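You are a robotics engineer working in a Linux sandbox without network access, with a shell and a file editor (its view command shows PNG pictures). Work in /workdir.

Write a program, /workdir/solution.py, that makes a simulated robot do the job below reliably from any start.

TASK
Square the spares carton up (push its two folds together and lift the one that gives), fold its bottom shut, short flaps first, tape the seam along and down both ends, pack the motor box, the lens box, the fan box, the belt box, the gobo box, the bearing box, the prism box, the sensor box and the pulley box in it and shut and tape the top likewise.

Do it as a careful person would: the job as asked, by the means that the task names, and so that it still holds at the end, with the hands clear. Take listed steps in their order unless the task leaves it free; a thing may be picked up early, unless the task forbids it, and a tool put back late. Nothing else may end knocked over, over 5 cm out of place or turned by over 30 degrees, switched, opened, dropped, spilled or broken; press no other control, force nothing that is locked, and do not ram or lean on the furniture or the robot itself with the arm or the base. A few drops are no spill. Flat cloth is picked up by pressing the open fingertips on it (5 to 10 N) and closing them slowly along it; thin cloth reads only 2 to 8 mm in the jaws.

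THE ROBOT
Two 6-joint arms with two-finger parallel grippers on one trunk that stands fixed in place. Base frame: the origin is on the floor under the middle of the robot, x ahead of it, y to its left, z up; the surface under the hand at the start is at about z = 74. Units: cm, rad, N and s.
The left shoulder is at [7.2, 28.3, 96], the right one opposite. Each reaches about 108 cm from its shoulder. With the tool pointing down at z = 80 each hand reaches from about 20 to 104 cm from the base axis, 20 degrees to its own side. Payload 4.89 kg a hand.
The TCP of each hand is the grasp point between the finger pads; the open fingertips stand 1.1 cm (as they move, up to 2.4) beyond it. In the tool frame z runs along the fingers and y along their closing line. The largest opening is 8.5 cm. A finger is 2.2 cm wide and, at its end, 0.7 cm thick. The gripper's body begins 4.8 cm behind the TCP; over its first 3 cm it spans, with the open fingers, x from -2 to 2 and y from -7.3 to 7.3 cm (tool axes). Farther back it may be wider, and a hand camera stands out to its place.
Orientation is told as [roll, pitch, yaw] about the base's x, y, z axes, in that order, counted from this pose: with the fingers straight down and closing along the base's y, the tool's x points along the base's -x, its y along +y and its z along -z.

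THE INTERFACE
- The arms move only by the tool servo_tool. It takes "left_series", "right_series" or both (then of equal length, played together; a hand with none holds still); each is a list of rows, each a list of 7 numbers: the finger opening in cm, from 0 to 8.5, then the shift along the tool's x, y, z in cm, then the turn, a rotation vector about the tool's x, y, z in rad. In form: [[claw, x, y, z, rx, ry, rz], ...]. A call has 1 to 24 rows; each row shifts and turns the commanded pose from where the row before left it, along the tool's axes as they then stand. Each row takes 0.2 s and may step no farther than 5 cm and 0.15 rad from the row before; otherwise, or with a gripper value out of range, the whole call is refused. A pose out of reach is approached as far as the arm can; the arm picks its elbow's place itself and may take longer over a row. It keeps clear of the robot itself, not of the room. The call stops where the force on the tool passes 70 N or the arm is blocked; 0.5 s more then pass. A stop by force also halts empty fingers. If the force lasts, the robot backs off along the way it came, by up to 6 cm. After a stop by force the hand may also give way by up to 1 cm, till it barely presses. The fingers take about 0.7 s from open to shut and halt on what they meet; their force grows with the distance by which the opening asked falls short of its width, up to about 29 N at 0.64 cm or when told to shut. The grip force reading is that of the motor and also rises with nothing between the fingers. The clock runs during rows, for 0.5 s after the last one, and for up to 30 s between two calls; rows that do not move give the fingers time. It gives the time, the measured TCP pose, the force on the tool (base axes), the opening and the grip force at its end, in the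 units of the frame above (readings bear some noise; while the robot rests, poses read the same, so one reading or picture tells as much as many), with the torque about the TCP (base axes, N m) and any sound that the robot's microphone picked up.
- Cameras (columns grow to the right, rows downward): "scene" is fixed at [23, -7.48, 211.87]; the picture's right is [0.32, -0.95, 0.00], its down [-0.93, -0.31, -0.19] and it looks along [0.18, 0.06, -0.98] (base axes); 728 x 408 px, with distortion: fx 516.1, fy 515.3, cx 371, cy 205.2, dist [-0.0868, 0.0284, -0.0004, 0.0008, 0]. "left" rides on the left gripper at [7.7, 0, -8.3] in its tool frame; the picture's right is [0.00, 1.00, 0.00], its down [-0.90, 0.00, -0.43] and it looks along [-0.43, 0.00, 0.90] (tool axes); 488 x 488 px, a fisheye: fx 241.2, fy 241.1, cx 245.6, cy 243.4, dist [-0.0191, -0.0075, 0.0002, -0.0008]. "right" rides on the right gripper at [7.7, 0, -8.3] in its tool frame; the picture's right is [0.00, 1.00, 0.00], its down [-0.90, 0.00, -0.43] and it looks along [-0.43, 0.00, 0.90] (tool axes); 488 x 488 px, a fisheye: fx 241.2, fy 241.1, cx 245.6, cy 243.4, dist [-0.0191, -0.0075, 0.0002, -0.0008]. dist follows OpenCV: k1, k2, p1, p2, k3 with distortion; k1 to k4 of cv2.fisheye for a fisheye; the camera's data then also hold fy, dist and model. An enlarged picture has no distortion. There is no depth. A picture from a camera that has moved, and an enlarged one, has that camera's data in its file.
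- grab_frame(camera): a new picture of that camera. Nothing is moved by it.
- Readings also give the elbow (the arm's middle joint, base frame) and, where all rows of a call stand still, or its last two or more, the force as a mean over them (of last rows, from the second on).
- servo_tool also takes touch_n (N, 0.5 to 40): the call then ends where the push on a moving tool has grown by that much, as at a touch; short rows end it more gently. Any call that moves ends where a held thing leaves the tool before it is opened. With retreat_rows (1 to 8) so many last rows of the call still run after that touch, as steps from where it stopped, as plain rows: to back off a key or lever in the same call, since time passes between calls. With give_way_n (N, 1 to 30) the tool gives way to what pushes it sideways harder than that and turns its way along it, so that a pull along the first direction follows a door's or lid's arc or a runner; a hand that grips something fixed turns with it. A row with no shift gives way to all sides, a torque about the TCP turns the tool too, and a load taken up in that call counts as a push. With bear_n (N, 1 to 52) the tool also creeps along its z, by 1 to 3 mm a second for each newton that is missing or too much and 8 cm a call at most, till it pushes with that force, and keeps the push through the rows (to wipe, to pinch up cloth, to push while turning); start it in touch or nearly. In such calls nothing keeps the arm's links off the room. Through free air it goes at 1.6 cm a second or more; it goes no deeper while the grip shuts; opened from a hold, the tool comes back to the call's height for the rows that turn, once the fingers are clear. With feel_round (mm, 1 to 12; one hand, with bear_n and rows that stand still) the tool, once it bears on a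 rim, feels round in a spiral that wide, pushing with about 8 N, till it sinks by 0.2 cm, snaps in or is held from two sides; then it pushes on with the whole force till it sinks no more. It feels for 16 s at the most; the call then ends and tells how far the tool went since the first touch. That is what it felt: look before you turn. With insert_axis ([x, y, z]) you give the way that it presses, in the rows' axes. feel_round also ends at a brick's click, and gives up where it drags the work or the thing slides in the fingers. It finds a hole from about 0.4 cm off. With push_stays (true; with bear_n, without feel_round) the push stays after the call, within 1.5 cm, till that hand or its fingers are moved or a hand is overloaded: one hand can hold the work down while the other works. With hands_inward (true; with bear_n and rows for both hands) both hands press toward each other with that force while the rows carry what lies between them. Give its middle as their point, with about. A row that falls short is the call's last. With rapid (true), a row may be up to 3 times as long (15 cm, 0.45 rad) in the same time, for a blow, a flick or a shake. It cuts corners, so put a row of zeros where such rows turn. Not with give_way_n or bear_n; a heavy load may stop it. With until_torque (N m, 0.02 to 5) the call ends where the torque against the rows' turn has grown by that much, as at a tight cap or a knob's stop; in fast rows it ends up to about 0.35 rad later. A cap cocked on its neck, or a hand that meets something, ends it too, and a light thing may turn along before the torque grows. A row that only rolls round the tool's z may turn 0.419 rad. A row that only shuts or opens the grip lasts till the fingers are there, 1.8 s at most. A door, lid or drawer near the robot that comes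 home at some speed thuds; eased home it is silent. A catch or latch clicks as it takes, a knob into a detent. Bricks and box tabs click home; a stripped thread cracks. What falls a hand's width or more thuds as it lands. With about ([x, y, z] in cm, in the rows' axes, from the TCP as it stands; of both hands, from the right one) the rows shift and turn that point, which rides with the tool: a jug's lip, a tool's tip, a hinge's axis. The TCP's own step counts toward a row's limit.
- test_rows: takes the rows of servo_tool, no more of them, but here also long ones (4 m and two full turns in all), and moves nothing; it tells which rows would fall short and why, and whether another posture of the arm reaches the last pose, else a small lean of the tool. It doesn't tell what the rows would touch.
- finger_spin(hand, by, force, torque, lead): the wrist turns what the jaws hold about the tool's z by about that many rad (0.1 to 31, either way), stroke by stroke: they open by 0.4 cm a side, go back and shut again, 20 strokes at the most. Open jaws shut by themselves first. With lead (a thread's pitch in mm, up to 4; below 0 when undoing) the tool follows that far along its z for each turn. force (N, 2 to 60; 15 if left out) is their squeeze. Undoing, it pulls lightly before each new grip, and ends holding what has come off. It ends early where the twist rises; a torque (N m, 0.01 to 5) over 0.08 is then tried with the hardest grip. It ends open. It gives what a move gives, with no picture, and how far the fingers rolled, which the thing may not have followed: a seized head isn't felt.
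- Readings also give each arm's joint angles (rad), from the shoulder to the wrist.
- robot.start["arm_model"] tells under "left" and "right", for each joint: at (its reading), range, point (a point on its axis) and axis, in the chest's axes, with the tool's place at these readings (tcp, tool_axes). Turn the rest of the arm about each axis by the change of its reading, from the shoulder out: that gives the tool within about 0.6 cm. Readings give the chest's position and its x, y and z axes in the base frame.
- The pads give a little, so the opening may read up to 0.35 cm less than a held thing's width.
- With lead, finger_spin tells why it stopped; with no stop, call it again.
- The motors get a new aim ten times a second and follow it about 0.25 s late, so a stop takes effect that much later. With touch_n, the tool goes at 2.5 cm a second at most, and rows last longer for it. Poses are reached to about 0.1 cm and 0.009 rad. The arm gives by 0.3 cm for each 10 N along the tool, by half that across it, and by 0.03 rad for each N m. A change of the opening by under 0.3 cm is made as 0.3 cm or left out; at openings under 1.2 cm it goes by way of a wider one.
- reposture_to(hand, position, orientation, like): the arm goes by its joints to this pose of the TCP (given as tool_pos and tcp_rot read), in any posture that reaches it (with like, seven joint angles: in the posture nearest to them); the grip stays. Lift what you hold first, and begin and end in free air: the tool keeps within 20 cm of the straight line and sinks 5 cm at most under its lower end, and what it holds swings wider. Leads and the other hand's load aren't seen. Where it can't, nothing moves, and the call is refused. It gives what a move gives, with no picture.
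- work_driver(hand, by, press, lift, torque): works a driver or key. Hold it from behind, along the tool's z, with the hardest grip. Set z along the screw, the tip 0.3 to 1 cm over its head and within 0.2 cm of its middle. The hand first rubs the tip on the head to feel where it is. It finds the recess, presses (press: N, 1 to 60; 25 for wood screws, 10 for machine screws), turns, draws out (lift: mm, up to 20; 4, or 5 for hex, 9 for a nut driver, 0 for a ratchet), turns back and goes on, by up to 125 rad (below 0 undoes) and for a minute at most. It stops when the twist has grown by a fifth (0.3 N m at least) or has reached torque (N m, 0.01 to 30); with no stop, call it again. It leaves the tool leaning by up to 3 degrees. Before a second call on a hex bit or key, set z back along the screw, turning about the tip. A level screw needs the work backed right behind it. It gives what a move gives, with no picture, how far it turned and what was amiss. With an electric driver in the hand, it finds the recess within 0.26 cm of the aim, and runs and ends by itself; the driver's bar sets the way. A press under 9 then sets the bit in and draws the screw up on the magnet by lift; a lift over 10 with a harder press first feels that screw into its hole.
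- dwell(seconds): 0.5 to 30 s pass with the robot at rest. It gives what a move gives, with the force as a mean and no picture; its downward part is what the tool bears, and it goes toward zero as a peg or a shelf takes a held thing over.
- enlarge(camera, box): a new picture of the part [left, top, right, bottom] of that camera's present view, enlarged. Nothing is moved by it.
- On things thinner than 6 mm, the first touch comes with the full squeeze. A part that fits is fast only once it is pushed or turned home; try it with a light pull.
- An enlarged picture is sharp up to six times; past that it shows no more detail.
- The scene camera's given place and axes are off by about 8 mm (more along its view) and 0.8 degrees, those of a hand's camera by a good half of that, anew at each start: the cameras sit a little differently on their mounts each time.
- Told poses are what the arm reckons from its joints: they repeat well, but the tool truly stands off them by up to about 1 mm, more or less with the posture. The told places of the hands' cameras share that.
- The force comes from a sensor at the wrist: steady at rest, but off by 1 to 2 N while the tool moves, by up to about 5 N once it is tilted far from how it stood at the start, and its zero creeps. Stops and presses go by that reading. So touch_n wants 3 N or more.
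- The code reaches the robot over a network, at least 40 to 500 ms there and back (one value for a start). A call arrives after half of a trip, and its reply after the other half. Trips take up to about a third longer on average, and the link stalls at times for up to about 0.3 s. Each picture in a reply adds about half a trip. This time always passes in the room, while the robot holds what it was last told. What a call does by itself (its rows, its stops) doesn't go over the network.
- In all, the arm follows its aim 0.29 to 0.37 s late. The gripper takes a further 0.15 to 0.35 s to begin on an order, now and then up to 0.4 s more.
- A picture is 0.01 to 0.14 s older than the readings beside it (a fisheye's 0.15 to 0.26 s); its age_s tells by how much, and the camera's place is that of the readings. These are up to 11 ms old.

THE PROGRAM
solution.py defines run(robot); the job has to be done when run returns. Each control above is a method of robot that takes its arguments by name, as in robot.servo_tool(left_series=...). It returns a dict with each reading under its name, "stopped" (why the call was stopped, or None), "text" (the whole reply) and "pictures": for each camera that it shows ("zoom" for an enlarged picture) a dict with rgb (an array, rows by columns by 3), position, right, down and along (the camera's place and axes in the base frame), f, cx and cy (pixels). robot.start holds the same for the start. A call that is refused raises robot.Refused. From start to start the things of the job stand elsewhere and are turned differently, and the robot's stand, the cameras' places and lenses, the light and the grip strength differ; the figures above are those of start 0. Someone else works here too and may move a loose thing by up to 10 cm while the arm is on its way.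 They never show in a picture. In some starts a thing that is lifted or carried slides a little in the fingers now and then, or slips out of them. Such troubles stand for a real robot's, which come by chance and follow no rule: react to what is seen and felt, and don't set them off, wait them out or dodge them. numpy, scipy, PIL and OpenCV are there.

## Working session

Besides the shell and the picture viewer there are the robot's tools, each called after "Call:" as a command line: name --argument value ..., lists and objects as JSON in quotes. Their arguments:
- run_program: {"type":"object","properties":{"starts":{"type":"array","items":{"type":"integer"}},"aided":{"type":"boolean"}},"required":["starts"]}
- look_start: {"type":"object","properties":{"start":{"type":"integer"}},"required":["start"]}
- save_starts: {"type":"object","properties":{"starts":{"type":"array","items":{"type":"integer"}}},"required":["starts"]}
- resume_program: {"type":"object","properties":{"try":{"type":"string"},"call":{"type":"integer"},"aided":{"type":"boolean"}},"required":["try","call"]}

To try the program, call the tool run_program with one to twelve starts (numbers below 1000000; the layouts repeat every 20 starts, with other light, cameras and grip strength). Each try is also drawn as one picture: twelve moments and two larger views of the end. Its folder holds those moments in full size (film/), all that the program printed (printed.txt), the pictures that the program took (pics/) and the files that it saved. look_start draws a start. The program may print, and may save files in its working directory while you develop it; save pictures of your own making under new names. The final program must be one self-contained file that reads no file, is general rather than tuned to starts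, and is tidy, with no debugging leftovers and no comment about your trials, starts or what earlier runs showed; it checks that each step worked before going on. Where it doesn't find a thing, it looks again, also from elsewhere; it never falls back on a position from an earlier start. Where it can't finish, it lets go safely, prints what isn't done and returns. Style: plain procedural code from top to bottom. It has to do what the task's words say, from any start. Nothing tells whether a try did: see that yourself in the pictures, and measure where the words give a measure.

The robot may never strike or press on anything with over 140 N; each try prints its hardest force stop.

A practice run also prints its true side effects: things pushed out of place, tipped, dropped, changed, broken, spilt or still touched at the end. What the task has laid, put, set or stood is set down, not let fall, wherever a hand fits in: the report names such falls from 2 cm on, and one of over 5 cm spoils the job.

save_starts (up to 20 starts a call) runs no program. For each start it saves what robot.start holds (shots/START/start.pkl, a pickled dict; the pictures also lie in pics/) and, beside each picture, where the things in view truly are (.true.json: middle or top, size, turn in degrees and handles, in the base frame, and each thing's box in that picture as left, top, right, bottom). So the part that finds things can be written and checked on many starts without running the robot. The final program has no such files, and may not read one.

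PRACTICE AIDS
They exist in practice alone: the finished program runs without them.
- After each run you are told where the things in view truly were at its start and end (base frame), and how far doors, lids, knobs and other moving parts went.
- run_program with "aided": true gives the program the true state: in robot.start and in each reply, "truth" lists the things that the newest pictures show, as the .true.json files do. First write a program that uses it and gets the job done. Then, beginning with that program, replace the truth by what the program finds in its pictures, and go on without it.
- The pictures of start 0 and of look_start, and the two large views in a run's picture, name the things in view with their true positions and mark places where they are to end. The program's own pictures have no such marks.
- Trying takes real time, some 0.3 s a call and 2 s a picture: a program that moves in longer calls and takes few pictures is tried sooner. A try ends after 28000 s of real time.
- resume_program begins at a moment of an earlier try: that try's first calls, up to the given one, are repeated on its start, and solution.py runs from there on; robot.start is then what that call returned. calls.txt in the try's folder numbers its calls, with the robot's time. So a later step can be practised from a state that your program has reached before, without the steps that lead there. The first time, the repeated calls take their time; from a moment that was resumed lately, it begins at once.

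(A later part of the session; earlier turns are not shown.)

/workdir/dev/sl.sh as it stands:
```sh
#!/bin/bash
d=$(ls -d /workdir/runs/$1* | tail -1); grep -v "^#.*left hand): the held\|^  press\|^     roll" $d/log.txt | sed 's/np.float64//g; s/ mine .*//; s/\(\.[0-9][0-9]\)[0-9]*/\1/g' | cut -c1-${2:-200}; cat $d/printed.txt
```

Call:
resume_program --try "089_start131" --call 605 --aided true

```text
start 131: the program ran to its end; ended at 1162 s after 129 calls; force stops 0; side effects: none; picture: runs/096_start131/film.png
truly, at the start (base frame, cm): spares carton middle [40.1, -27.4, 74.2], turned -56.0 degrees; motor box middle [36.1, -5.7, 75.8], turned -121.0 degrees; spares carton inside top [36.5, -29.7, 81.8], turned -56.0 degrees; lens box middle [65.3, -6.7, 75.6], turned 130.0 degrees; fan box middle [56.4, 1.8, 75.2], turned 169.0 degrees; belt box middle [66.7, 5.2, 75.1], turned 162.0 degrees; gobo box middle [37.3, 15.5, 75.0], turned -40.0 degrees; bearing box middle [46.9, 16.2, 75.4], turned 150.0 degrees; prism box middle [55.8, -17.0, 75.5], turned -173.0 degrees; sensor box middle [50.3, -5.2, 75.0], turned -117.0 degrees; pulley box middle [35.5, 5.4, 75.3], turned 162.0 degrees; spares carton back wall middle [48.4, -39.8, 75.1], turned to 178.0 degrees (shut 90.0, open 0.0); spares carton back top flap middle [55.5, -35.1, 75.1], turned to 0.0 degrees (shut 90.0, open 0.0); spares carton back bottom flap middle [41.2, -44.6, 75.1], turned to 0.0 degrees (shut 90.0, open 0.0); spares carton front top flap middle [47.2, -22.6, 74.2], turned to 0.0 degrees (shut 90.0, open 0.0); spares carton left wall middle [38.1, -24.4, 74.8], turned to 2.0 degrees (shut 90.0, open 0.0)
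truly, at the end (base frame, cm): spares carton middle [56.4, -10.5, 79.0], turned -57.0 degrees; spares carton right top flap middle [54.1, -21.3, 83.4], turned to 90.0 degrees (shut 90.0, open 0.0); spares carton left top flap middle [46.2, -8.8, 83.4], turned to 90.0 degrees (shut 90.0, open 0.0); spares carton right wall middle [56.3, -24.4, 79.0], turned to 87.5 degrees (shut 90.0, open 0.0); spares carton left wall middle [44.0, -5.7, 79.0], turned to 87.5 degrees (shut 90.0, open 0.0); spares carton back top flap middle [47.1, -17.4, 83.8], turned to 90.3 degrees (shut 90.0, open 0.0); spares carton front top flap middle [53.2, -12.6, 83.8], turned to 90.3 degrees (shut 90.0, open 0.0); spares carton back wall middle [43.9, -19.5, 79.0], turned to 92.5 degrees (shut 90.0, open 0.0); carton leaflet middle [85.6, -23.7, 87.3], turned -96.0 degrees; red tape gun middle [59.9, -63.7, 76.9], turned 27.0 degrees
truly, parts that move: spares carton back wall turns from 90 (shut) to 0 (open) degrees: 178 at the start, 92.4 to 178 on the way, 92.5 at the end; spares carton back top flap turns from 90 (shut) to 0 (open) degrees: 0 at the start, 0 to 90.3 on the way, 90.3 at the end; spares carton back bottom flap turns from 90 (shut) to 0 (open) degrees: 0 at the start, 0 to 90.3 on the way, 90 at the end; spares carton front top flap turns from 90 (shut) to 0 (open) degrees: 0 at the start, 0 to 90.3 on the way, 90.3 at the end; spares carton left wall turns from 90 (shut) to 0 (open) degrees: 2 at the start, 2 to 87.6 on the way, 87.5 at the end; spares carton left bottom flap turns from 90 (shut) to 0 (open) degrees: 90 at the start, 89.7 to 90 on the way, 89.7 at the end; spares carton front bottom flap turns from 90 (shut) to 0 (open) degrees: 90.3 at the start, 90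 to 90.3 on the way, 90 at the end; spares carton right bottom flap turns from 90 (shut) to 0 (open) degrees: 90 at the start, 89.7 to 90 on the way, 89.7 at the end
```

```bash
cd /workdir/dev; ./sl.sh 096; cat ../runs/096_start131/printed.txt | tail -20
```

```text
    slid #611 [56.3, -10.5, 79.0] -56.0 90 in None None btf=90.3 bw=92.4 ftf=85.5 lbf=89.7 ltf=90.0 lw=87.6
   slide #612 5.90 -1.2 true 
   slide #616 5.89 -1.5 true 
   slide #619 5.86 -0.2 true 
   slide #640 6.02 3.2 true 
   slide #676 6.12 -0.3 true 6.08 1.8
#697 servo t1111 L [ 53.6 -20.1  85.4] [-2.9  4.2 25.8] 7.25 R [ 35.6   6.4 100.6] [-3.4  5.7 -9.1] 2.21  snap
   slide #702 6.01 -6.4 true 6.06 1.3
   slide #706 5.79 -1.5 true 6.00 1.9
   slide #710 6.02 1.5 true 5.94 1.4
== tape_seam1 at #710 t1127
== put_gun_back1 at #716 t1143
  look_at_gun() #723 -> [ 59.99 -63.72  27.53]
== fetch_gun1 at #723 t1152
  look_at_carton() #728 -> 0
== is_taped1 at #733 t1161
     -> True 
    end #734 [56.4, -10.5, 79.0] -57.0 90 in None None btf=90.3 bw=92.5 ftf=90.3 ltf=90.0 lw=87.5 rtf=90.0 rw=87.5
```

View /workdir/runs/096_start131/film.png

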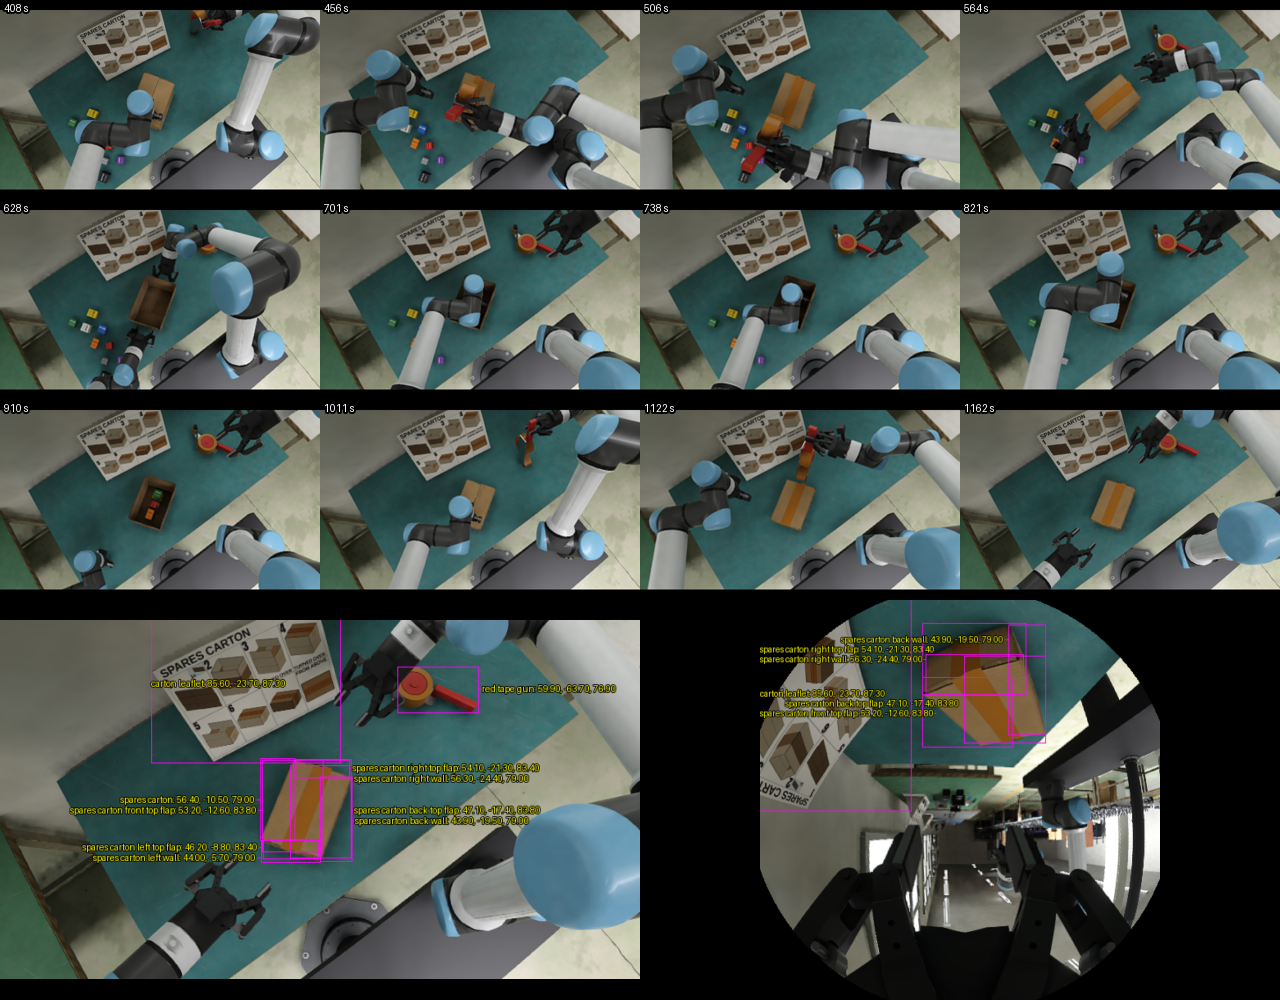

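```bash
cd /workdir/dev; cat p1.py p2.py
```

```text
"""Squares up, tapes, packs and seals the spares carton with two arms."""
import re

import cv2
import numpy as np
from scipy.optimize import least_squares, linear_sum_assignment
from scipy.spatial.transform import Rotation

HANDS = ('left', 'right')
UP = np.array([0.0, 0.0, 1.0])
DOWN = np.diag([-1.0, 1.0, -1.0])        # tool axes with the fingers straight down
S = {}                                   # the robot, its last reading and what is known of the scene

# The carton, in cm: inner length and width, the walls' height, the flaps' depth, the card's thickness.
LENGTH, WIDTH, WALL, FLAP, CARD = 22.0, 15.0, 9.6, 7.5, 0.35
FLAT_LENGTH, TUBE = LENGTH + WIDTH, WALL + 2 * FLAP
OUTER = (LENGTH + 2 * CARD, WIDTH + 2 * CARD)
ONE_END_SHUT, BOTH_ENDS_SHUT = 17.45, 10.2

# The boxes in the order of packing: size and colour.
BOXES = {
    'motor': ((4.6, 4.6, 3.6), (70, 70, 72)),
    'lens': ((4.2, 4.2, 3.2), (232, 232, 228)),
    'fan': ((4.5, 4.5, 2.4), (75, 130, 205)),
    'belt': ((4.0, 5.2, 2.2), (238, 206, 55)),
    'gobo': ((3.8, 3.8, 2.0), (140, 95, 185)),
    'bearing': ((3.4, 3.4, 2.8), (220, 80, 75)),
    'prism': ((4.0, 4.0, 3.0), (85, 162, 100)),
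    'sensor': ((3.2, 5.0, 2.0), (240, 148, 52)),
    'pulley': ((3.2, 3.2, 2.6), (172, 174, 178)),
}

# The tape gun's own frame has x toward its nose and y toward its roll.
HUB = np.array([3.6, 0.9, 5.4])


class Trouble(Exception):
    """A step did not work and cannot be repaired."""


# ---------------------------------------------------------------- geometry

def vec(*v):
    return np.array(v, float)


def unit(v):
    return np.asarray(v, float) / np.linalg.norm(v)


def rot(axis, deg):
    return Rotation.from_rotvec(unit(axis) * np.radians(deg)).as_matrix()


def wrap(deg, period=360.0):
    return (deg + period / 2) % period - period / 2


def axes(yaw):
    """The level directions along and across a heading."""
    R = rot(UP, yaw)
    return R[:, 0], R[:, 1]


def down(yaw):
    return rot(UP, yaw) @ DOWN


def leaning(out, deg):
    """Tool axes with the camera side facing `out` and the hand leaning that way."""
    t = np.radians(deg)
    z = -out * np.sin(t) - UP * np.cos(t)
    x = out * np.cos(t) - UP * np.sin(t)
    return np.column_stack([x, np.cross(z, x), z])


def turn_between(a, b):
    return Rotation.from_matrix(a.T @ b).as_rotvec()


def above(p, height):
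    """The point at that height over the table, over p."""
    return vec(p[0], p[1], S['table'] + height)


def tip_reach(gap):
    """How far the fingertips stand beyond the TCP at an opening."""
    return float(np.interp(gap, [0, 2, 4, 6, 8.5], [2.4, 2.35, 2.2, 1.85, 1.1]))


# ---------------------------------------------------------------- moving

def call(name, **args):
    reply = getattr(S['robot'], name)(**args)
    if 'left_tool_pos' in reply:
        S['reading'] = reply
    S['heard'] += str(reply.get('heard') or '')
    S['moved'] = name in ('servo_tool', 'reposture_to')
    return reply


def pose(hand):
    r = S['reading']
    return vec(*r[hand + '_tool_pos']), Rotation.from_euler('xyz', r[hand + '_tcp_rot']).as_matrix() @ DOWN


def force(hand):
    return vec(*S['reading'][hand + '_wrist_force'])


def gap(hand):
    return S['reading'][hand + '_finger_gap']


def rest(seconds=0.5):
    call('dwell', seconds=seconds)


def plan(ways, step, turn):
    """Each hand's states at short steps through its waypoints, and the waypoint that each step leads to."""
    path = {h: [S['aim'][h] + (S['opening'][h],)] for h in ways}
    leads_to = []
    for i in range(max(map(len, ways.values()))):
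        legs = {h: (path[h][-1], w[min(i, len(w) - 1)]) for h, w in ways.items()}
        n = int(np.ceil(max(max(np.linalg.norm(b[0] - a[0]) / step, np.linalg.norm(turn_between(a[1], b[1])) / turn, 1)
                            for a, b in legs.values())))
        leads_to += [i] * n
        for h, (a, b) in legs.items():
            spin = turn_between(a[1], b[1])
            path[h] += [(a[0] + (b[0] - a[0]) * t, a[1] @ Rotation.from_rotvec(spin * t).as_matrix(),
                         b[2] if len(b) > 2 else a[2]) for t in np.arange(1, n + 1) / n]
    return path, leads_to


def rows(states):
    """The servo's rows from each state (position, axes, opening) to the next."""
    return [[float(v) for v in (b[2], *a[1].T @ (b[0] - a[0]), *turn_between(a[1], b[1]))] for a, b in zip(states, states[1:])]


def in_reach(*stops):
    """Whether both hands can go through some pairs of states."""
    series = {h + '_series': rows([S['aim'][h]] + [stop[h] for stop in stops]) for h in HANDS}
    return 'fall short' not in call('test_rows', **series)['text']


def arrived(hand):
    (p, R), (aim, aim_axes) = pose(hand), S['aim'][hand]
    slack = 1 + np.linalg.norm(force(hand)) / 15
    return np.linalg.norm(p - aim) < 0.7 * slack and np.linalg.norm(turn_between(R, aim_axes)) < 0.05 * slack


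def move(left=None, right=None, step=4.0, turn=0.14, **options):
    """Drives the hands together through waypoints (position, axes[, opening]).

    Returns why the move ended early, or None. It goes on when something merely leaves the fingers."""
    ways = {h: [w] if isinstance(w, tuple) else w for h, w in zip(HANDS, (left, right)) if w is not None}
    path, leads_to = plan(ways, step, turn)
    for i in range(0, len(leads_to), 24):
        series = {}
        for h in ways:
            part = path[h][i:i + 25]
            series[h + '_series'] = rows(part)
            S['aim'][h], S['opening'][h] = part[-1][:2], part[-1][2]
        why = call('servo_tool', **series, **options)['stopped']
        if why:
            S['aim'] = {h: pose(h) for h in HANDS}
            if 'held thing' not in why:
                return why
            row = re.search(r'row (\d+)', why)
            reached = leads_to[min(i + int(row[1]) - 1 if row else i, len(leads_to) - 1)]
            return move(**{h: w[min(reached, len(w) - 1):] for h, w in ways.items()}, step=step, turn=turn, **options)
        if not all(map(arrived, ways)):
            rest()
        short = [h for h in ways if not arrived(h)]
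        if short:
            S['aim'].update({h: pose(h) for h in short})
            return 'the %s hand fell short' % short[0]
    return None


def go(left=None, right=None, **options):
    """A move that has to arrive."""
    why = move(left, right, **options)
    if why:
        raise Trouble('a move was stopped: ' + why)


def shifted(hand, by):
    p, R = S['aim'][hand]
    return p + by, R


def grip(hand, opening):
    move(**{hand: S['aim'][hand] + (opening,)})


# ---------------------------------------------------------------- cameras

LENS = vec(7.7, 0, -8.3)                 # a hand's camera in its tool frame
CLEAR_ROWS = 0.58                        # the share of a hand's picture above its fingers
LEFT_REACH = -32                         # how far to the right the left hand can fetch a box
MAP_MIDDLE, MAP_PER_CM = vec(55, -15), 3
MAP = np.stack(np.meshgrid(np.arange(-40, 40, 1 / MAP_PER_CM), np.arange(-65, 65, 1 / MAP_PER_CM), [0.0],
                           indexing='ij'), -1)[:, :, 0]


def corrected(picture, error):
    """The picture with its camera shifted and turned in the camera's own axes."""
    C = np.column_stack([picture['right'], picture['down'], picture['along']])
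    turned = C @ Rotation.from_rotvec(np.radians(error[3:])).as_matrix()
    return dict(picture, position=picture['position'] + C @ error[:3],
                right=turned[:, 0], down=turned[:, 1], along=turned[:, 2])


def project(picture, points):
    d = np.asarray(points, float) - picture['position']
    x, y, z = d @ picture['right'], d @ picture['down'], d @ picture['along']
    r = np.hypot(x, y) + 1e-9
    t = np.arctan2(r, z)
    s = t * np.polyval([*picture['dist'][::-1], 1], np.minimum(t * t, 1.5)) / r
    return np.stack([picture['cx'] + picture['f'] * x * s, picture['cy'] + picture['fy'] * y * s], -1)


def rays(picture, pixels):
    u, v = (pixels[..., 0] - picture['cx']) / picture['f'], (pixels[..., 1] - picture['cy']) / picture['fy']
    t = r = np.hypot(u, v) + 1e-9
    for _ in range(6):
        t = r / np.polyval([*picture['dist'][::-1], 1], t * t)
    local = np.stack([u / r * np.sin(t), v / r * np.sin(t), np.cos(t)], -1)
    return local @ np.array([picture['right'], picture['down'], picture['along']])


def in_view(picture, pixels):
    height, width = picture['rgb'].shape[:2]
    return ((np.hypot(pixels[..., 0] - width / 2, pixels[..., 1] - height / 2) < 0.47 * width)
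            & (pixels[..., 1] < CLEAR_ROWS * height))


def sample(image, pixels):
    """The image's values at any array of pixel positions."""
    flat = pixels.reshape(-1, 2).astype(np.float32)
    padded = np.resize(flat, (-(-len(flat) // 1000), 1000, 2))
    values = cv2.remap(image, padded, None, cv2.INTER_LINEAR, borderMode=cv2.BORDER_REPLICATE)
    return values.reshape(-1, *image.shape[2:])[:len(flat)].reshape(*pixels.shape[:-1], *image.shape[2:])


def level_grid(centre, half, per_cm):
    """Points of a level square; rows run along x and columns along y."""
    k = np.arange(-half * per_cm, half * per_cm + 1) / per_cm
    return centre + np.stack([*np.meshgrid(k, k, indexing='ij'), np.zeros((len(k), len(k)))], -1)


def mount_error(pictures, centre):
    """The camera's error on its mount, from marks that several views share."""
    grid = level_grid(centre, 32, 8)
    sift = cv2.SIFT_create(nfeatures=1200, contrastThreshold=0.012)
    marks = []
    for p in pictures:
        pixels = project(p, grid)
        grey = cv2.cvtColor(sample(p['rgb'], pixels), cv2.COLOR_RGB2GRAY)
        keys, codes = sift.detectAndCompute(grey, in_view(p, pixels).astype(np.uint8))
        at = sample(grid.astype(np.float32), np.array([k.pt for k in keys]) - 0.25)
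        marks.append((at, project(p, at), codes))
    pairs = []
    for i in range(len(pictures)):
        for j in range(i):
            (a, pa, ca), (b, pb, cb) = marks[i], marks[j]
            near = np.linalg.norm(a[:, None] - b, axis=-1) < 7
            unlike = np.where(near, (ca ** 2).sum(1)[:, None] + (cb ** 2).sum(1) - 2 * ca @ cb.T, 1e6)
            best = unlike.argmin(1)
            two = np.sort(unlike, axis=1)[:, :2]
            sure = (two[:, 0] < np.minimum(0.55 * two[:, 1], 6e4)) & (unlike.argmin(0)[best] == np.arange(len(a)))
            pairs.append((i, j, pa[sure], pb[best[sure]]))

    def misses(error):
        views = [corrected(p, error) for p in pictures]
        out = []
        for i, j, pa, pb in pairs:
            normal = np.cross(rays(views[i], pa), rays(views[j], pb))
            out.append(normal @ (views[i]['position'] - views[j]['position']) / np.linalg.norm(normal, axis=1))
        return np.concatenate(out)

    error = np.zeros(6)
    for scale in (0.5, 0.15, 0.06):
        error = least_squares(lambda e: np.r_[misses(e), np.repeat(0.04 * e, 12)], error, loss='cauchy', f_scale=scale).x
    return error, int((np.abs(misses(error)) < 0.1).sum())


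def tones(rgb):
    """Log ratios red/green and blue/green, which shadows hardly change."""
    logs = np.log(np.asarray(rgb, np.float32) + 8)
    return logs[..., [0, 2]] - logs[..., 1:2]


def ramp(values, zero, one):
    return np.clip((values - zero) / (one - zero), 0, 1).astype(np.float32)


def prepared(picture, hand):
    """The picture with its true pose and with maps of bare table, cardboard, orange and red."""
    smooth = cv2.GaussianBlur(picture['rgb'].astype(np.float32), (0, 0), 0.6)
    red, blue = np.moveaxis(tones(smooth), -1, 0)
    table_red, table_blue = S['tone'][hand]
    blue = blue - table_blue
    return dict(corrected(picture, S['mount'][hand]), smooth=smooth,
                bare=ramp(red / table_red, 0.4, 0.7) * ramp(np.abs(blue), 0.17, 0.09),
                card=ramp(red - blue, 0.6 * table_red + 0.05, 0.3),
                orange=ramp(red - blue, 0.7, 1.0), red=ramp(red + blue, 0.15, 0.55))


def photo(hand):
    if S['moved']:
        rest()
    return call('grab_frame', camera=hand)['pictures'][hand]


def view(hand):
    return prepared(photo(hand), hand)


def viewpoint(at, yaw, lean, distance):
    """The hand's pose that has its camera that far from a point and the point clear of the fingers."""
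    R = leaning(-axes(yaw)[0], lean)
    return at - R[:, 2] * distance - R @ LENS, R


# ---------------------------------------------------------------- finding things

def placed(points, poses):
    """Points of a thing's own frame (z over the table) for each of its poses (x, y, yaw)."""
    poses = np.asarray(poses, float)[..., None, :]
    c, s = np.cos(np.radians(poses[..., 2])), np.sin(np.radians(poses[..., 2]))
    x, y, z = np.asarray(points, float).T
    return np.stack([poses[..., 0] + c * x - s * y, poses[..., 1] + s * x + c * y, S['table'] + z + 0 * c], -1)


def own_frame(points, at):
    """The inverse of `placed`, for one pose."""
    return (points - above(at, 0)) @ rot(UP, at[2])


def distance_to(points, at, length, width):
    """The level distance from points to a rectangle."""
    return np.linalg.norm(np.maximum(np.abs(own_frame(points, at)[..., :2]) - (length / 2, width / 2), 0), axis=-1)


def contrasts(views, layer, outlines, poses, offset):
    """For each pose, the mean step of a map from just inside the outlines to just outside."""
    total, count = 0, 0
    for v, (points, normals) in zip(views, outlines):
        inner, outer = (project(v, placed(points + side * offset * normals, poses)) for side in (-1, 1))
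        contrast = sample(v[layer], inner) - sample(v[layer], outer)
        if contrast.ndim == 3:
            contrast = np.tanh(np.linalg.norm(contrast, axis=-1) / 60)
        seen = in_view(v, inner) & in_view(v, outer)
        total, count = total + (contrast * seen).sum(1), count + seen.sum(1)
    return total / np.maximum(count, max(0.6 * count.max(), 1))


def fit(views, layer, outlines, guess, reach, swing, coarsest=2.0):
    """The pose whose outlines best part a map's inside from its outside, and that contrast.

    Each view has an outline of points and outward normals in the thing's own frame."""
    radius = max(np.linalg.norm(points[:, :2], axis=1).max() for points, _ in outlines)
    step, best = min(coarsest, reach / 3), np.array(guess, float)
    while step > 0.035:
        turn = min(np.degrees(step / radius), swing / 2)
        moves = np.arange(-round(reach / step), round(reach / step) + 1) * step
        turns = np.arange(-round(swing / turn), round(swing / turn) + 1) * turn
        poses = best + np.stack(np.meshgrid(moves, moves, turns), -1).reshape(-1, 3)
        best = poses[contrasts(views, layer, outlines, poses, max(0.75 * step, 0.2)).argmax()]
        reach, swing, step = 1.5 * step, 1.5 * turn, step / 2
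    return best, float(contrasts(views, layer, outlines, best[None], np.clip(radius / 20, 0.3, 0.7))[0])


def edge(a, b, normal, count):
    t = np.linspace(0.08, 0.92, count)[:, None]
    return vec(*a) * (1 - t) + vec(*b) * t, np.tile(unit(normal), (count, 1))


def joined(edges):
    return tuple(np.concatenate(part) for part in zip(*edges))


def rectangle(length, width, z, count=6):
    x, y = length / 2, width / 2
    return joined([edge((s * x, -y, z), (s * x, y, z), (s, 0, 0), count) for s in (-1, 1)]
                  + [edge((-x, s * y, z), (x, s * y, z), (0, s, 0), count) for s in (-1, 1)])


def silhouette(v, at, corners, count=7):
    """The outline of a block's eight corners (indexed [x][y][z]) as a view shows it."""
    eye, middle = own_frame(v['position'], at), corners.mean((0, 1, 2))
    edges = []
    for axis in range(3):
        for a, b in np.moveaxis(corners, axis, 2).reshape(4, 2, 3):
            normal = unit(np.cross(b - a, a - eye))
            normal *= np.sign(normal @ (a - middle))
            if ((corners - a) @ normal).max() < 1e-3:
                edges.append(edge(a, b, normal, count))
    return joined(edges)


def block(length, width, low, high):
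    return np.array([[[(x, y, z) for z in (low, high)] for y in (-width / 2, width / 2)]
                     for x in (-length / 2, length / 2)])


def centred(views, corners, at):
    """A cardboard block's pose, corrected so that its outline misses evenly all round."""
    misses = []
    for v in views:
        points, normals = silhouette(v, at, corners, 12)
        pixels = project(v, placed((points + np.linspace(-1.2, 1.2, 25)[:, None, None] * normals).reshape(-1, 3), at)).reshape(25, -1, 2)
        values = sample(v['card'], pixels)
        sharp = in_view(v, pixels).all(0) & (values[0] > 0.8) & (values[-1] < 0.2)
        misses.append(np.column_stack([normals[:, :2], np.radians(np.cross(points, normals)[:, 2]), np.ones(len(points)),
                                       (values.mean(0) - 0.5) * 2.5])[sharp])
    misses = np.concatenate(misses)
    x, y, turn, _ = least_squares(lambda e: np.r_[misses[:, :4] @ e - misses[:, 4], 0.1 * e], np.zeros(4), loss='soft_l1', f_scale=0.2).x
    return at + rot(UP, at[2]) @ vec(x, y, turn)


def fit_block(views, corners, guess, reach, swing):
    """The pose of a cardboard block of the given corners, and how well it fits."""
    for span, turn in ((reach, swing), (1.2, 4)):
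        guess, score = fit(views, 'card', [silhouette(v, guess, corners) for v in views], guess, span, turn)
    return centred(views, corners, centred(views, corners, guess)), score


def find_flat(views, guess, reach, swing):
    """The flat carton's middle, headed toward the end where its long wall lies on top."""
    at, _ = fit(views[:2], 'card', [rectangle(FLAT_LENGTH, TUBE, 0.8)] * 2, guess, reach, swing)
    corners = block(FLAT_LENGTH, TUBE, 0.0, 1.0)
    at, score = fit(views, 'card', [silhouette(v, at, corners) for v in views], at, 1.2, 4)
    if score < 0.4:
        return None
    darkness = []
    for side in (-1, 1):
        slots = np.array([(side * 3.5 + dx, y, 1.0) for y in (-11, -9, -7, 7, 9, 11) for dx in np.linspace(-1, 1, 17)])
        pixels = [project(v, placed(slots, at)).reshape(6, 17, 2) for v in views]
        lines = np.concatenate([sample(v['smooth'], p)[..., 0][in_view(v, p).all(1)] for v, p in zip(views, pixels)])
        darkness.append(np.mean(1 - lines.min(1) / lines.max(1)))
    return vec(at[0], at[1], wrap(at[2] + 180 * np.argmax(darkness)))


def find_gun(views, guess, reach, swing):
    """The pose of the tape gun as it lies on its side, from its red hub and handle."""
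    round_it = np.array([axes(a)[0] for a in range(0, 360, 24)])
    hub = (HUB + 3.7 * round_it, round_it)
    handle = [edge((-15, -1.6 + 1.2 * s, 3.4), (-3, -1.6 + 1.2 * s, 3.4), (0, s, 0), 8) for s in (-1, 1)]
    at, _ = fit(views[:2], 'red', [joined([hub] + handle)] * 2, guess, reach, swing, 1.3)
    corners = block(12.8, 2.1, 1.4, 4.4) + (-8.7, -1.6, 0)
    outlines = []
    for v in views:
        points, normals = silhouette(v, at, corners, 8)
        outlines.append(joined([hub, (points[points[:, 0] < -3], normals[points[:, 0] < -3])]))
    at, score = fit(views, 'red', outlines, at, 1.2, 6)
    return at if min(score, contrasts(views, 'red', [hub] * len(views), at[None], 0.7)[0]) > 0.35 else None


def shown(views, layer, points):
    """For each point, the share of the views with no cardboard in the way that show a colour there."""
    hits, count = 0, 0
    for v in views:
        pixels = project(v, points)
        clear = in_view(v, pixels) * np.maximum(1 - sample(v['card'], pixels), sample(v['orange'], pixels))
        hits, count = hits + clear * sample(v[layer], pixels), count + clear
    ground = S['table'] + S['top'] * (distance_to(points, S['carton'], *OUTER) == 0)
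    return hits / np.maximum(count, 3) * (points[..., 2] > ground - 0.5)


def find_fallen_gun(views):
    """However the gun has fallen: its handle's middle, and its heading, pitch and roll."""
    cells = (above(MAP_MIDDLE, 0) + MAP[::3, ::3, None] + np.arange(1, 25)[:, None] * UP).reshape(-1, 3)
    red = cells[shown(views, 'red', cells) > 0.65]
    if len(red) < 50:
        return None
    parts = (('red', 1, [(x, y, z) for x in np.linspace(-6.2, 6.2, 7) for y in (-0.8, 0.8) for z in (-1.2, 1.2)]),
             ('orange', 1, [(12.8, 2.45, z) + 4.9 * axes(a)[0] for a in range(0, 360, 30) for z in (-2, 2)]),
             ('orange', 0.5, [(22.85, -3.45, z) for z in range(-2, 3)]))
    chance = np.random.default_rng(0)
    a, b = chance.choice(red, (2, 3000))
    x, y, z = (b - a).T
    fits = []
    for rolled in (0, 90, 180, -90):
        poses = np.column_stack([(a + b) / 2, *np.degrees([np.arctan2(y, x), np.arctan2(-z, np.hypot(x, y))]), 0 * x + rolled])
        for spread in np.geomspace(1.5, 0.1, 10):
            frames = Rotation.from_euler('ZYX', poses[:, 3:], degrees=True).inv().as_matrix()
            scores = sum(weight * shown(views, layer, poses[:, None, :3] + points @ frames).mean(1) for layer, weight, points in parts)
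            best = poses[np.argsort(-scores)[:12]]
            poses = np.repeat(best, 40, axis=0) + chance.normal(size=(480, 6)) * spread * (1, 1, 1, 6, 6, 0)
        fits.append((scores.max(), best[0]))
    score, best = max(fits, key=lambda f: f[0])
    return (best[:3], *best[3:]) if score > 1.0 else None


def handle_in_jaws():
    """How far behind and above the TCP the held gun's handle runs, from its width row by row; its end comes first.

    None if hardly any of it stands out behind the jaws."""
    v, R = view('right'), pose('right')[1]
    labels = cv2.connectedComponents((v['red'] > 0.5).astype(np.uint8))[1]
    counts = np.bincount(labels[80:260, 220:270].ravel(), minlength=2)[1:]
    handle = labels == counts.argmax() + 1
    lines = (handle.sum(1) > 40).argmax() + np.arange(15, 120)
    lines = lines[lines < 295]
    if counts.max() < 300 or len(lines) < 20:
        return None
    sides = []
    for border, out in ((handle[lines].argmax(1), -1), (handle.shape[1] - handle[lines, ::-1].argmax(1), 1)):
        columns = border[:, None] - 0.5 + out * np.arange(-3.5, 7)
        profile = sample(v['smooth'], np.stack(np.broadcast_arrays(columns, lines[:, None]), -1))
        weights = np.linalg.norm(np.diff(profile, axis=1), axis=-1) ** 4 + 1e-6
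        rim = np.average(columns[:, 1:] - out / 2, axis=1, weights=weights)
        ray = rays(v, np.column_stack([rim, lines - 15 * (lines == lines[0])])) @ R
        sides.append(ray / ray[:, 2:])
    depths = 2.2 / np.maximum(sides[1][:, 1] - sides[0][:, 1], 0.05)
    depths[0] = np.median(depths[1:16])
    points = LENS + (sides[0] + sides[1]) / 2 * depths[:, None]
    return points[:, 0], -points[:, 2]


def table_map(views):
    """For each cell of the map, whether some view shows bare table there, and how many views hold it."""
    cells = above(MAP_MIDDLE, 0.8) + MAP
    bare, seen = np.zeros((2, *MAP.shape[:2]), int)
    for v in views:
        pixels, d = project(v, cells), cells - v['position']
        good = in_view(v, pixels) & (np.hypot(d[..., 0], d[..., 1]) < -1.5 * d[..., 2])
        bare += good & (sample(v['bare'], pixels) > 0.6)
        seen += good
    return bare > 0.2 * seen, seen


def room(mask):
    """The distance in cm from each cell to the edge of a mask."""
    return cv2.distanceTransform(mask.astype(np.uint8), cv2.DIST_L2, 5) / MAP_PER_CM


def room_at(mask, points):
    return sample(room(mask), ((points[:, :2] - MAP_MIDDLE - MAP[0, 0, :2]) * MAP_PER_CM)[:, ::-1])


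def under(at, length, width):
    """The map's cells under a rectangle."""
    local = np.abs(own_frame(above(MAP_MIDDLE, 0) + MAP, at))
    return (local[..., 0] < length / 2) & (local[..., 1] < width / 2)


def colour_at(views, points):
    """The mean colour of the points in the views that have the least glare there."""
    colours = np.array([np.median(sample(v['smooth'], p), axis=0)
                        for v in views for p in [project(v, points)] if in_view(v, p).all()])
    if not len(colours):
        return None
    return colours[np.argsort(colours.min(1))[:(len(colours) + 1) // 2]].mean(0)


def colour_gap(colour, name):
    """How far a colour is from a box's, under some light and glare."""
    light, glare = np.meshgrid(np.geomspace(0.5, 2, 15), np.linspace(0, 0.15, 7))
    tried = 255 * np.minimum(light[..., None] * ((vec(*BOXES[name][1]) / 255) ** 2.2 + glare[..., None]), 1) ** (1 / 2.2)
    return float((np.linalg.norm(tried - colour, axis=-1) + 80 * glare + 12 * np.abs(np.log(light))).min())


def is_box(views, name, at, size, base=0.0):
    """Whether the colour of the face there is like the named box's."""
    colour = colour_at(views, level_grid(above(at, base + size[2]), 1.2, 2.5).reshape(-1, 3))
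    return colour is not None and colour_gap(colour, name) < min(colour_gap(colour, n) for n in BOXES) + 30


def find_boxes(views, names, hidden):
    """Where the named boxes stand on the table, outside the hidden cells: name -> (pose, size)."""
    bare, seen = table_map(views)
    taken = ~bare & ~hidden
    depth = room(taken)
    wide = room(depth < 4.2) < 5.5
    depth[wide | (seen < 1) | (MAP_MIDDLE[1] + MAP[..., 1] < LEFT_REACH)] = 0
    spots = []
    while depth.max() > 1.1 and len(spots) < 20:
        cell = np.unravel_index(depth.argmax(), depth.shape)
        centre, radius = above(MAP_MIDDLE, 2.4) + MAP[cell], depth[cell]
        depth[np.linalg.norm(MAP - MAP[cell], axis=-1) < radius + 1.4] = 0
        colour = colour_at(views, level_grid(centre, 1.2, 2.5).reshape(-1, 3))
        if colour is not None:
            spots.append((centre, radius, colour))
    if not spots:
        return {}
    cost = np.array([[colour_gap(colour, n) + 25 * abs(radius - 0.15 - min(BOXES[n][0][:2]) / 2)
                      for _, radius, colour in spots] for n in names])
    found = {}
    for i, j in zip(*linear_sum_assignment(np.minimum(cost, 110))):
        steepest = sorted(views, key=lambda v: unit(spots[j][0] - v['position'])[2])
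        close = [v for v in steepest if in_view(v, project(v, spots[j][0]))][:3]
        box = fit_box(close, names[i], spots[j][0], 1.0)
        if cost[i, j] < 110 and box:
            found[names[i]] = box
    return found


def fit_box(views, name, near, reach, base=0.0):
    """A box's pose and its size as it stands, from the edges of its upper face."""
    w, d, h = BOXES[name][0]
    fits = [(*fit(views, 'smooth', [rectangle(size[0], size[1], base + size[2])] * len(views),
                  vec(near[0], near[1], 0), reach, 45 if size[0] == size[1] else 90, 0.4), size)
            for size in sorted({(w, d, h), (w, h, d), (d, h, w)})]
    at, score, size = max(fits, key=lambda f: f[1] + 0.08 * (f[2] == (w, d, h)))
    return (at, size) if score > 0.5 else None
```

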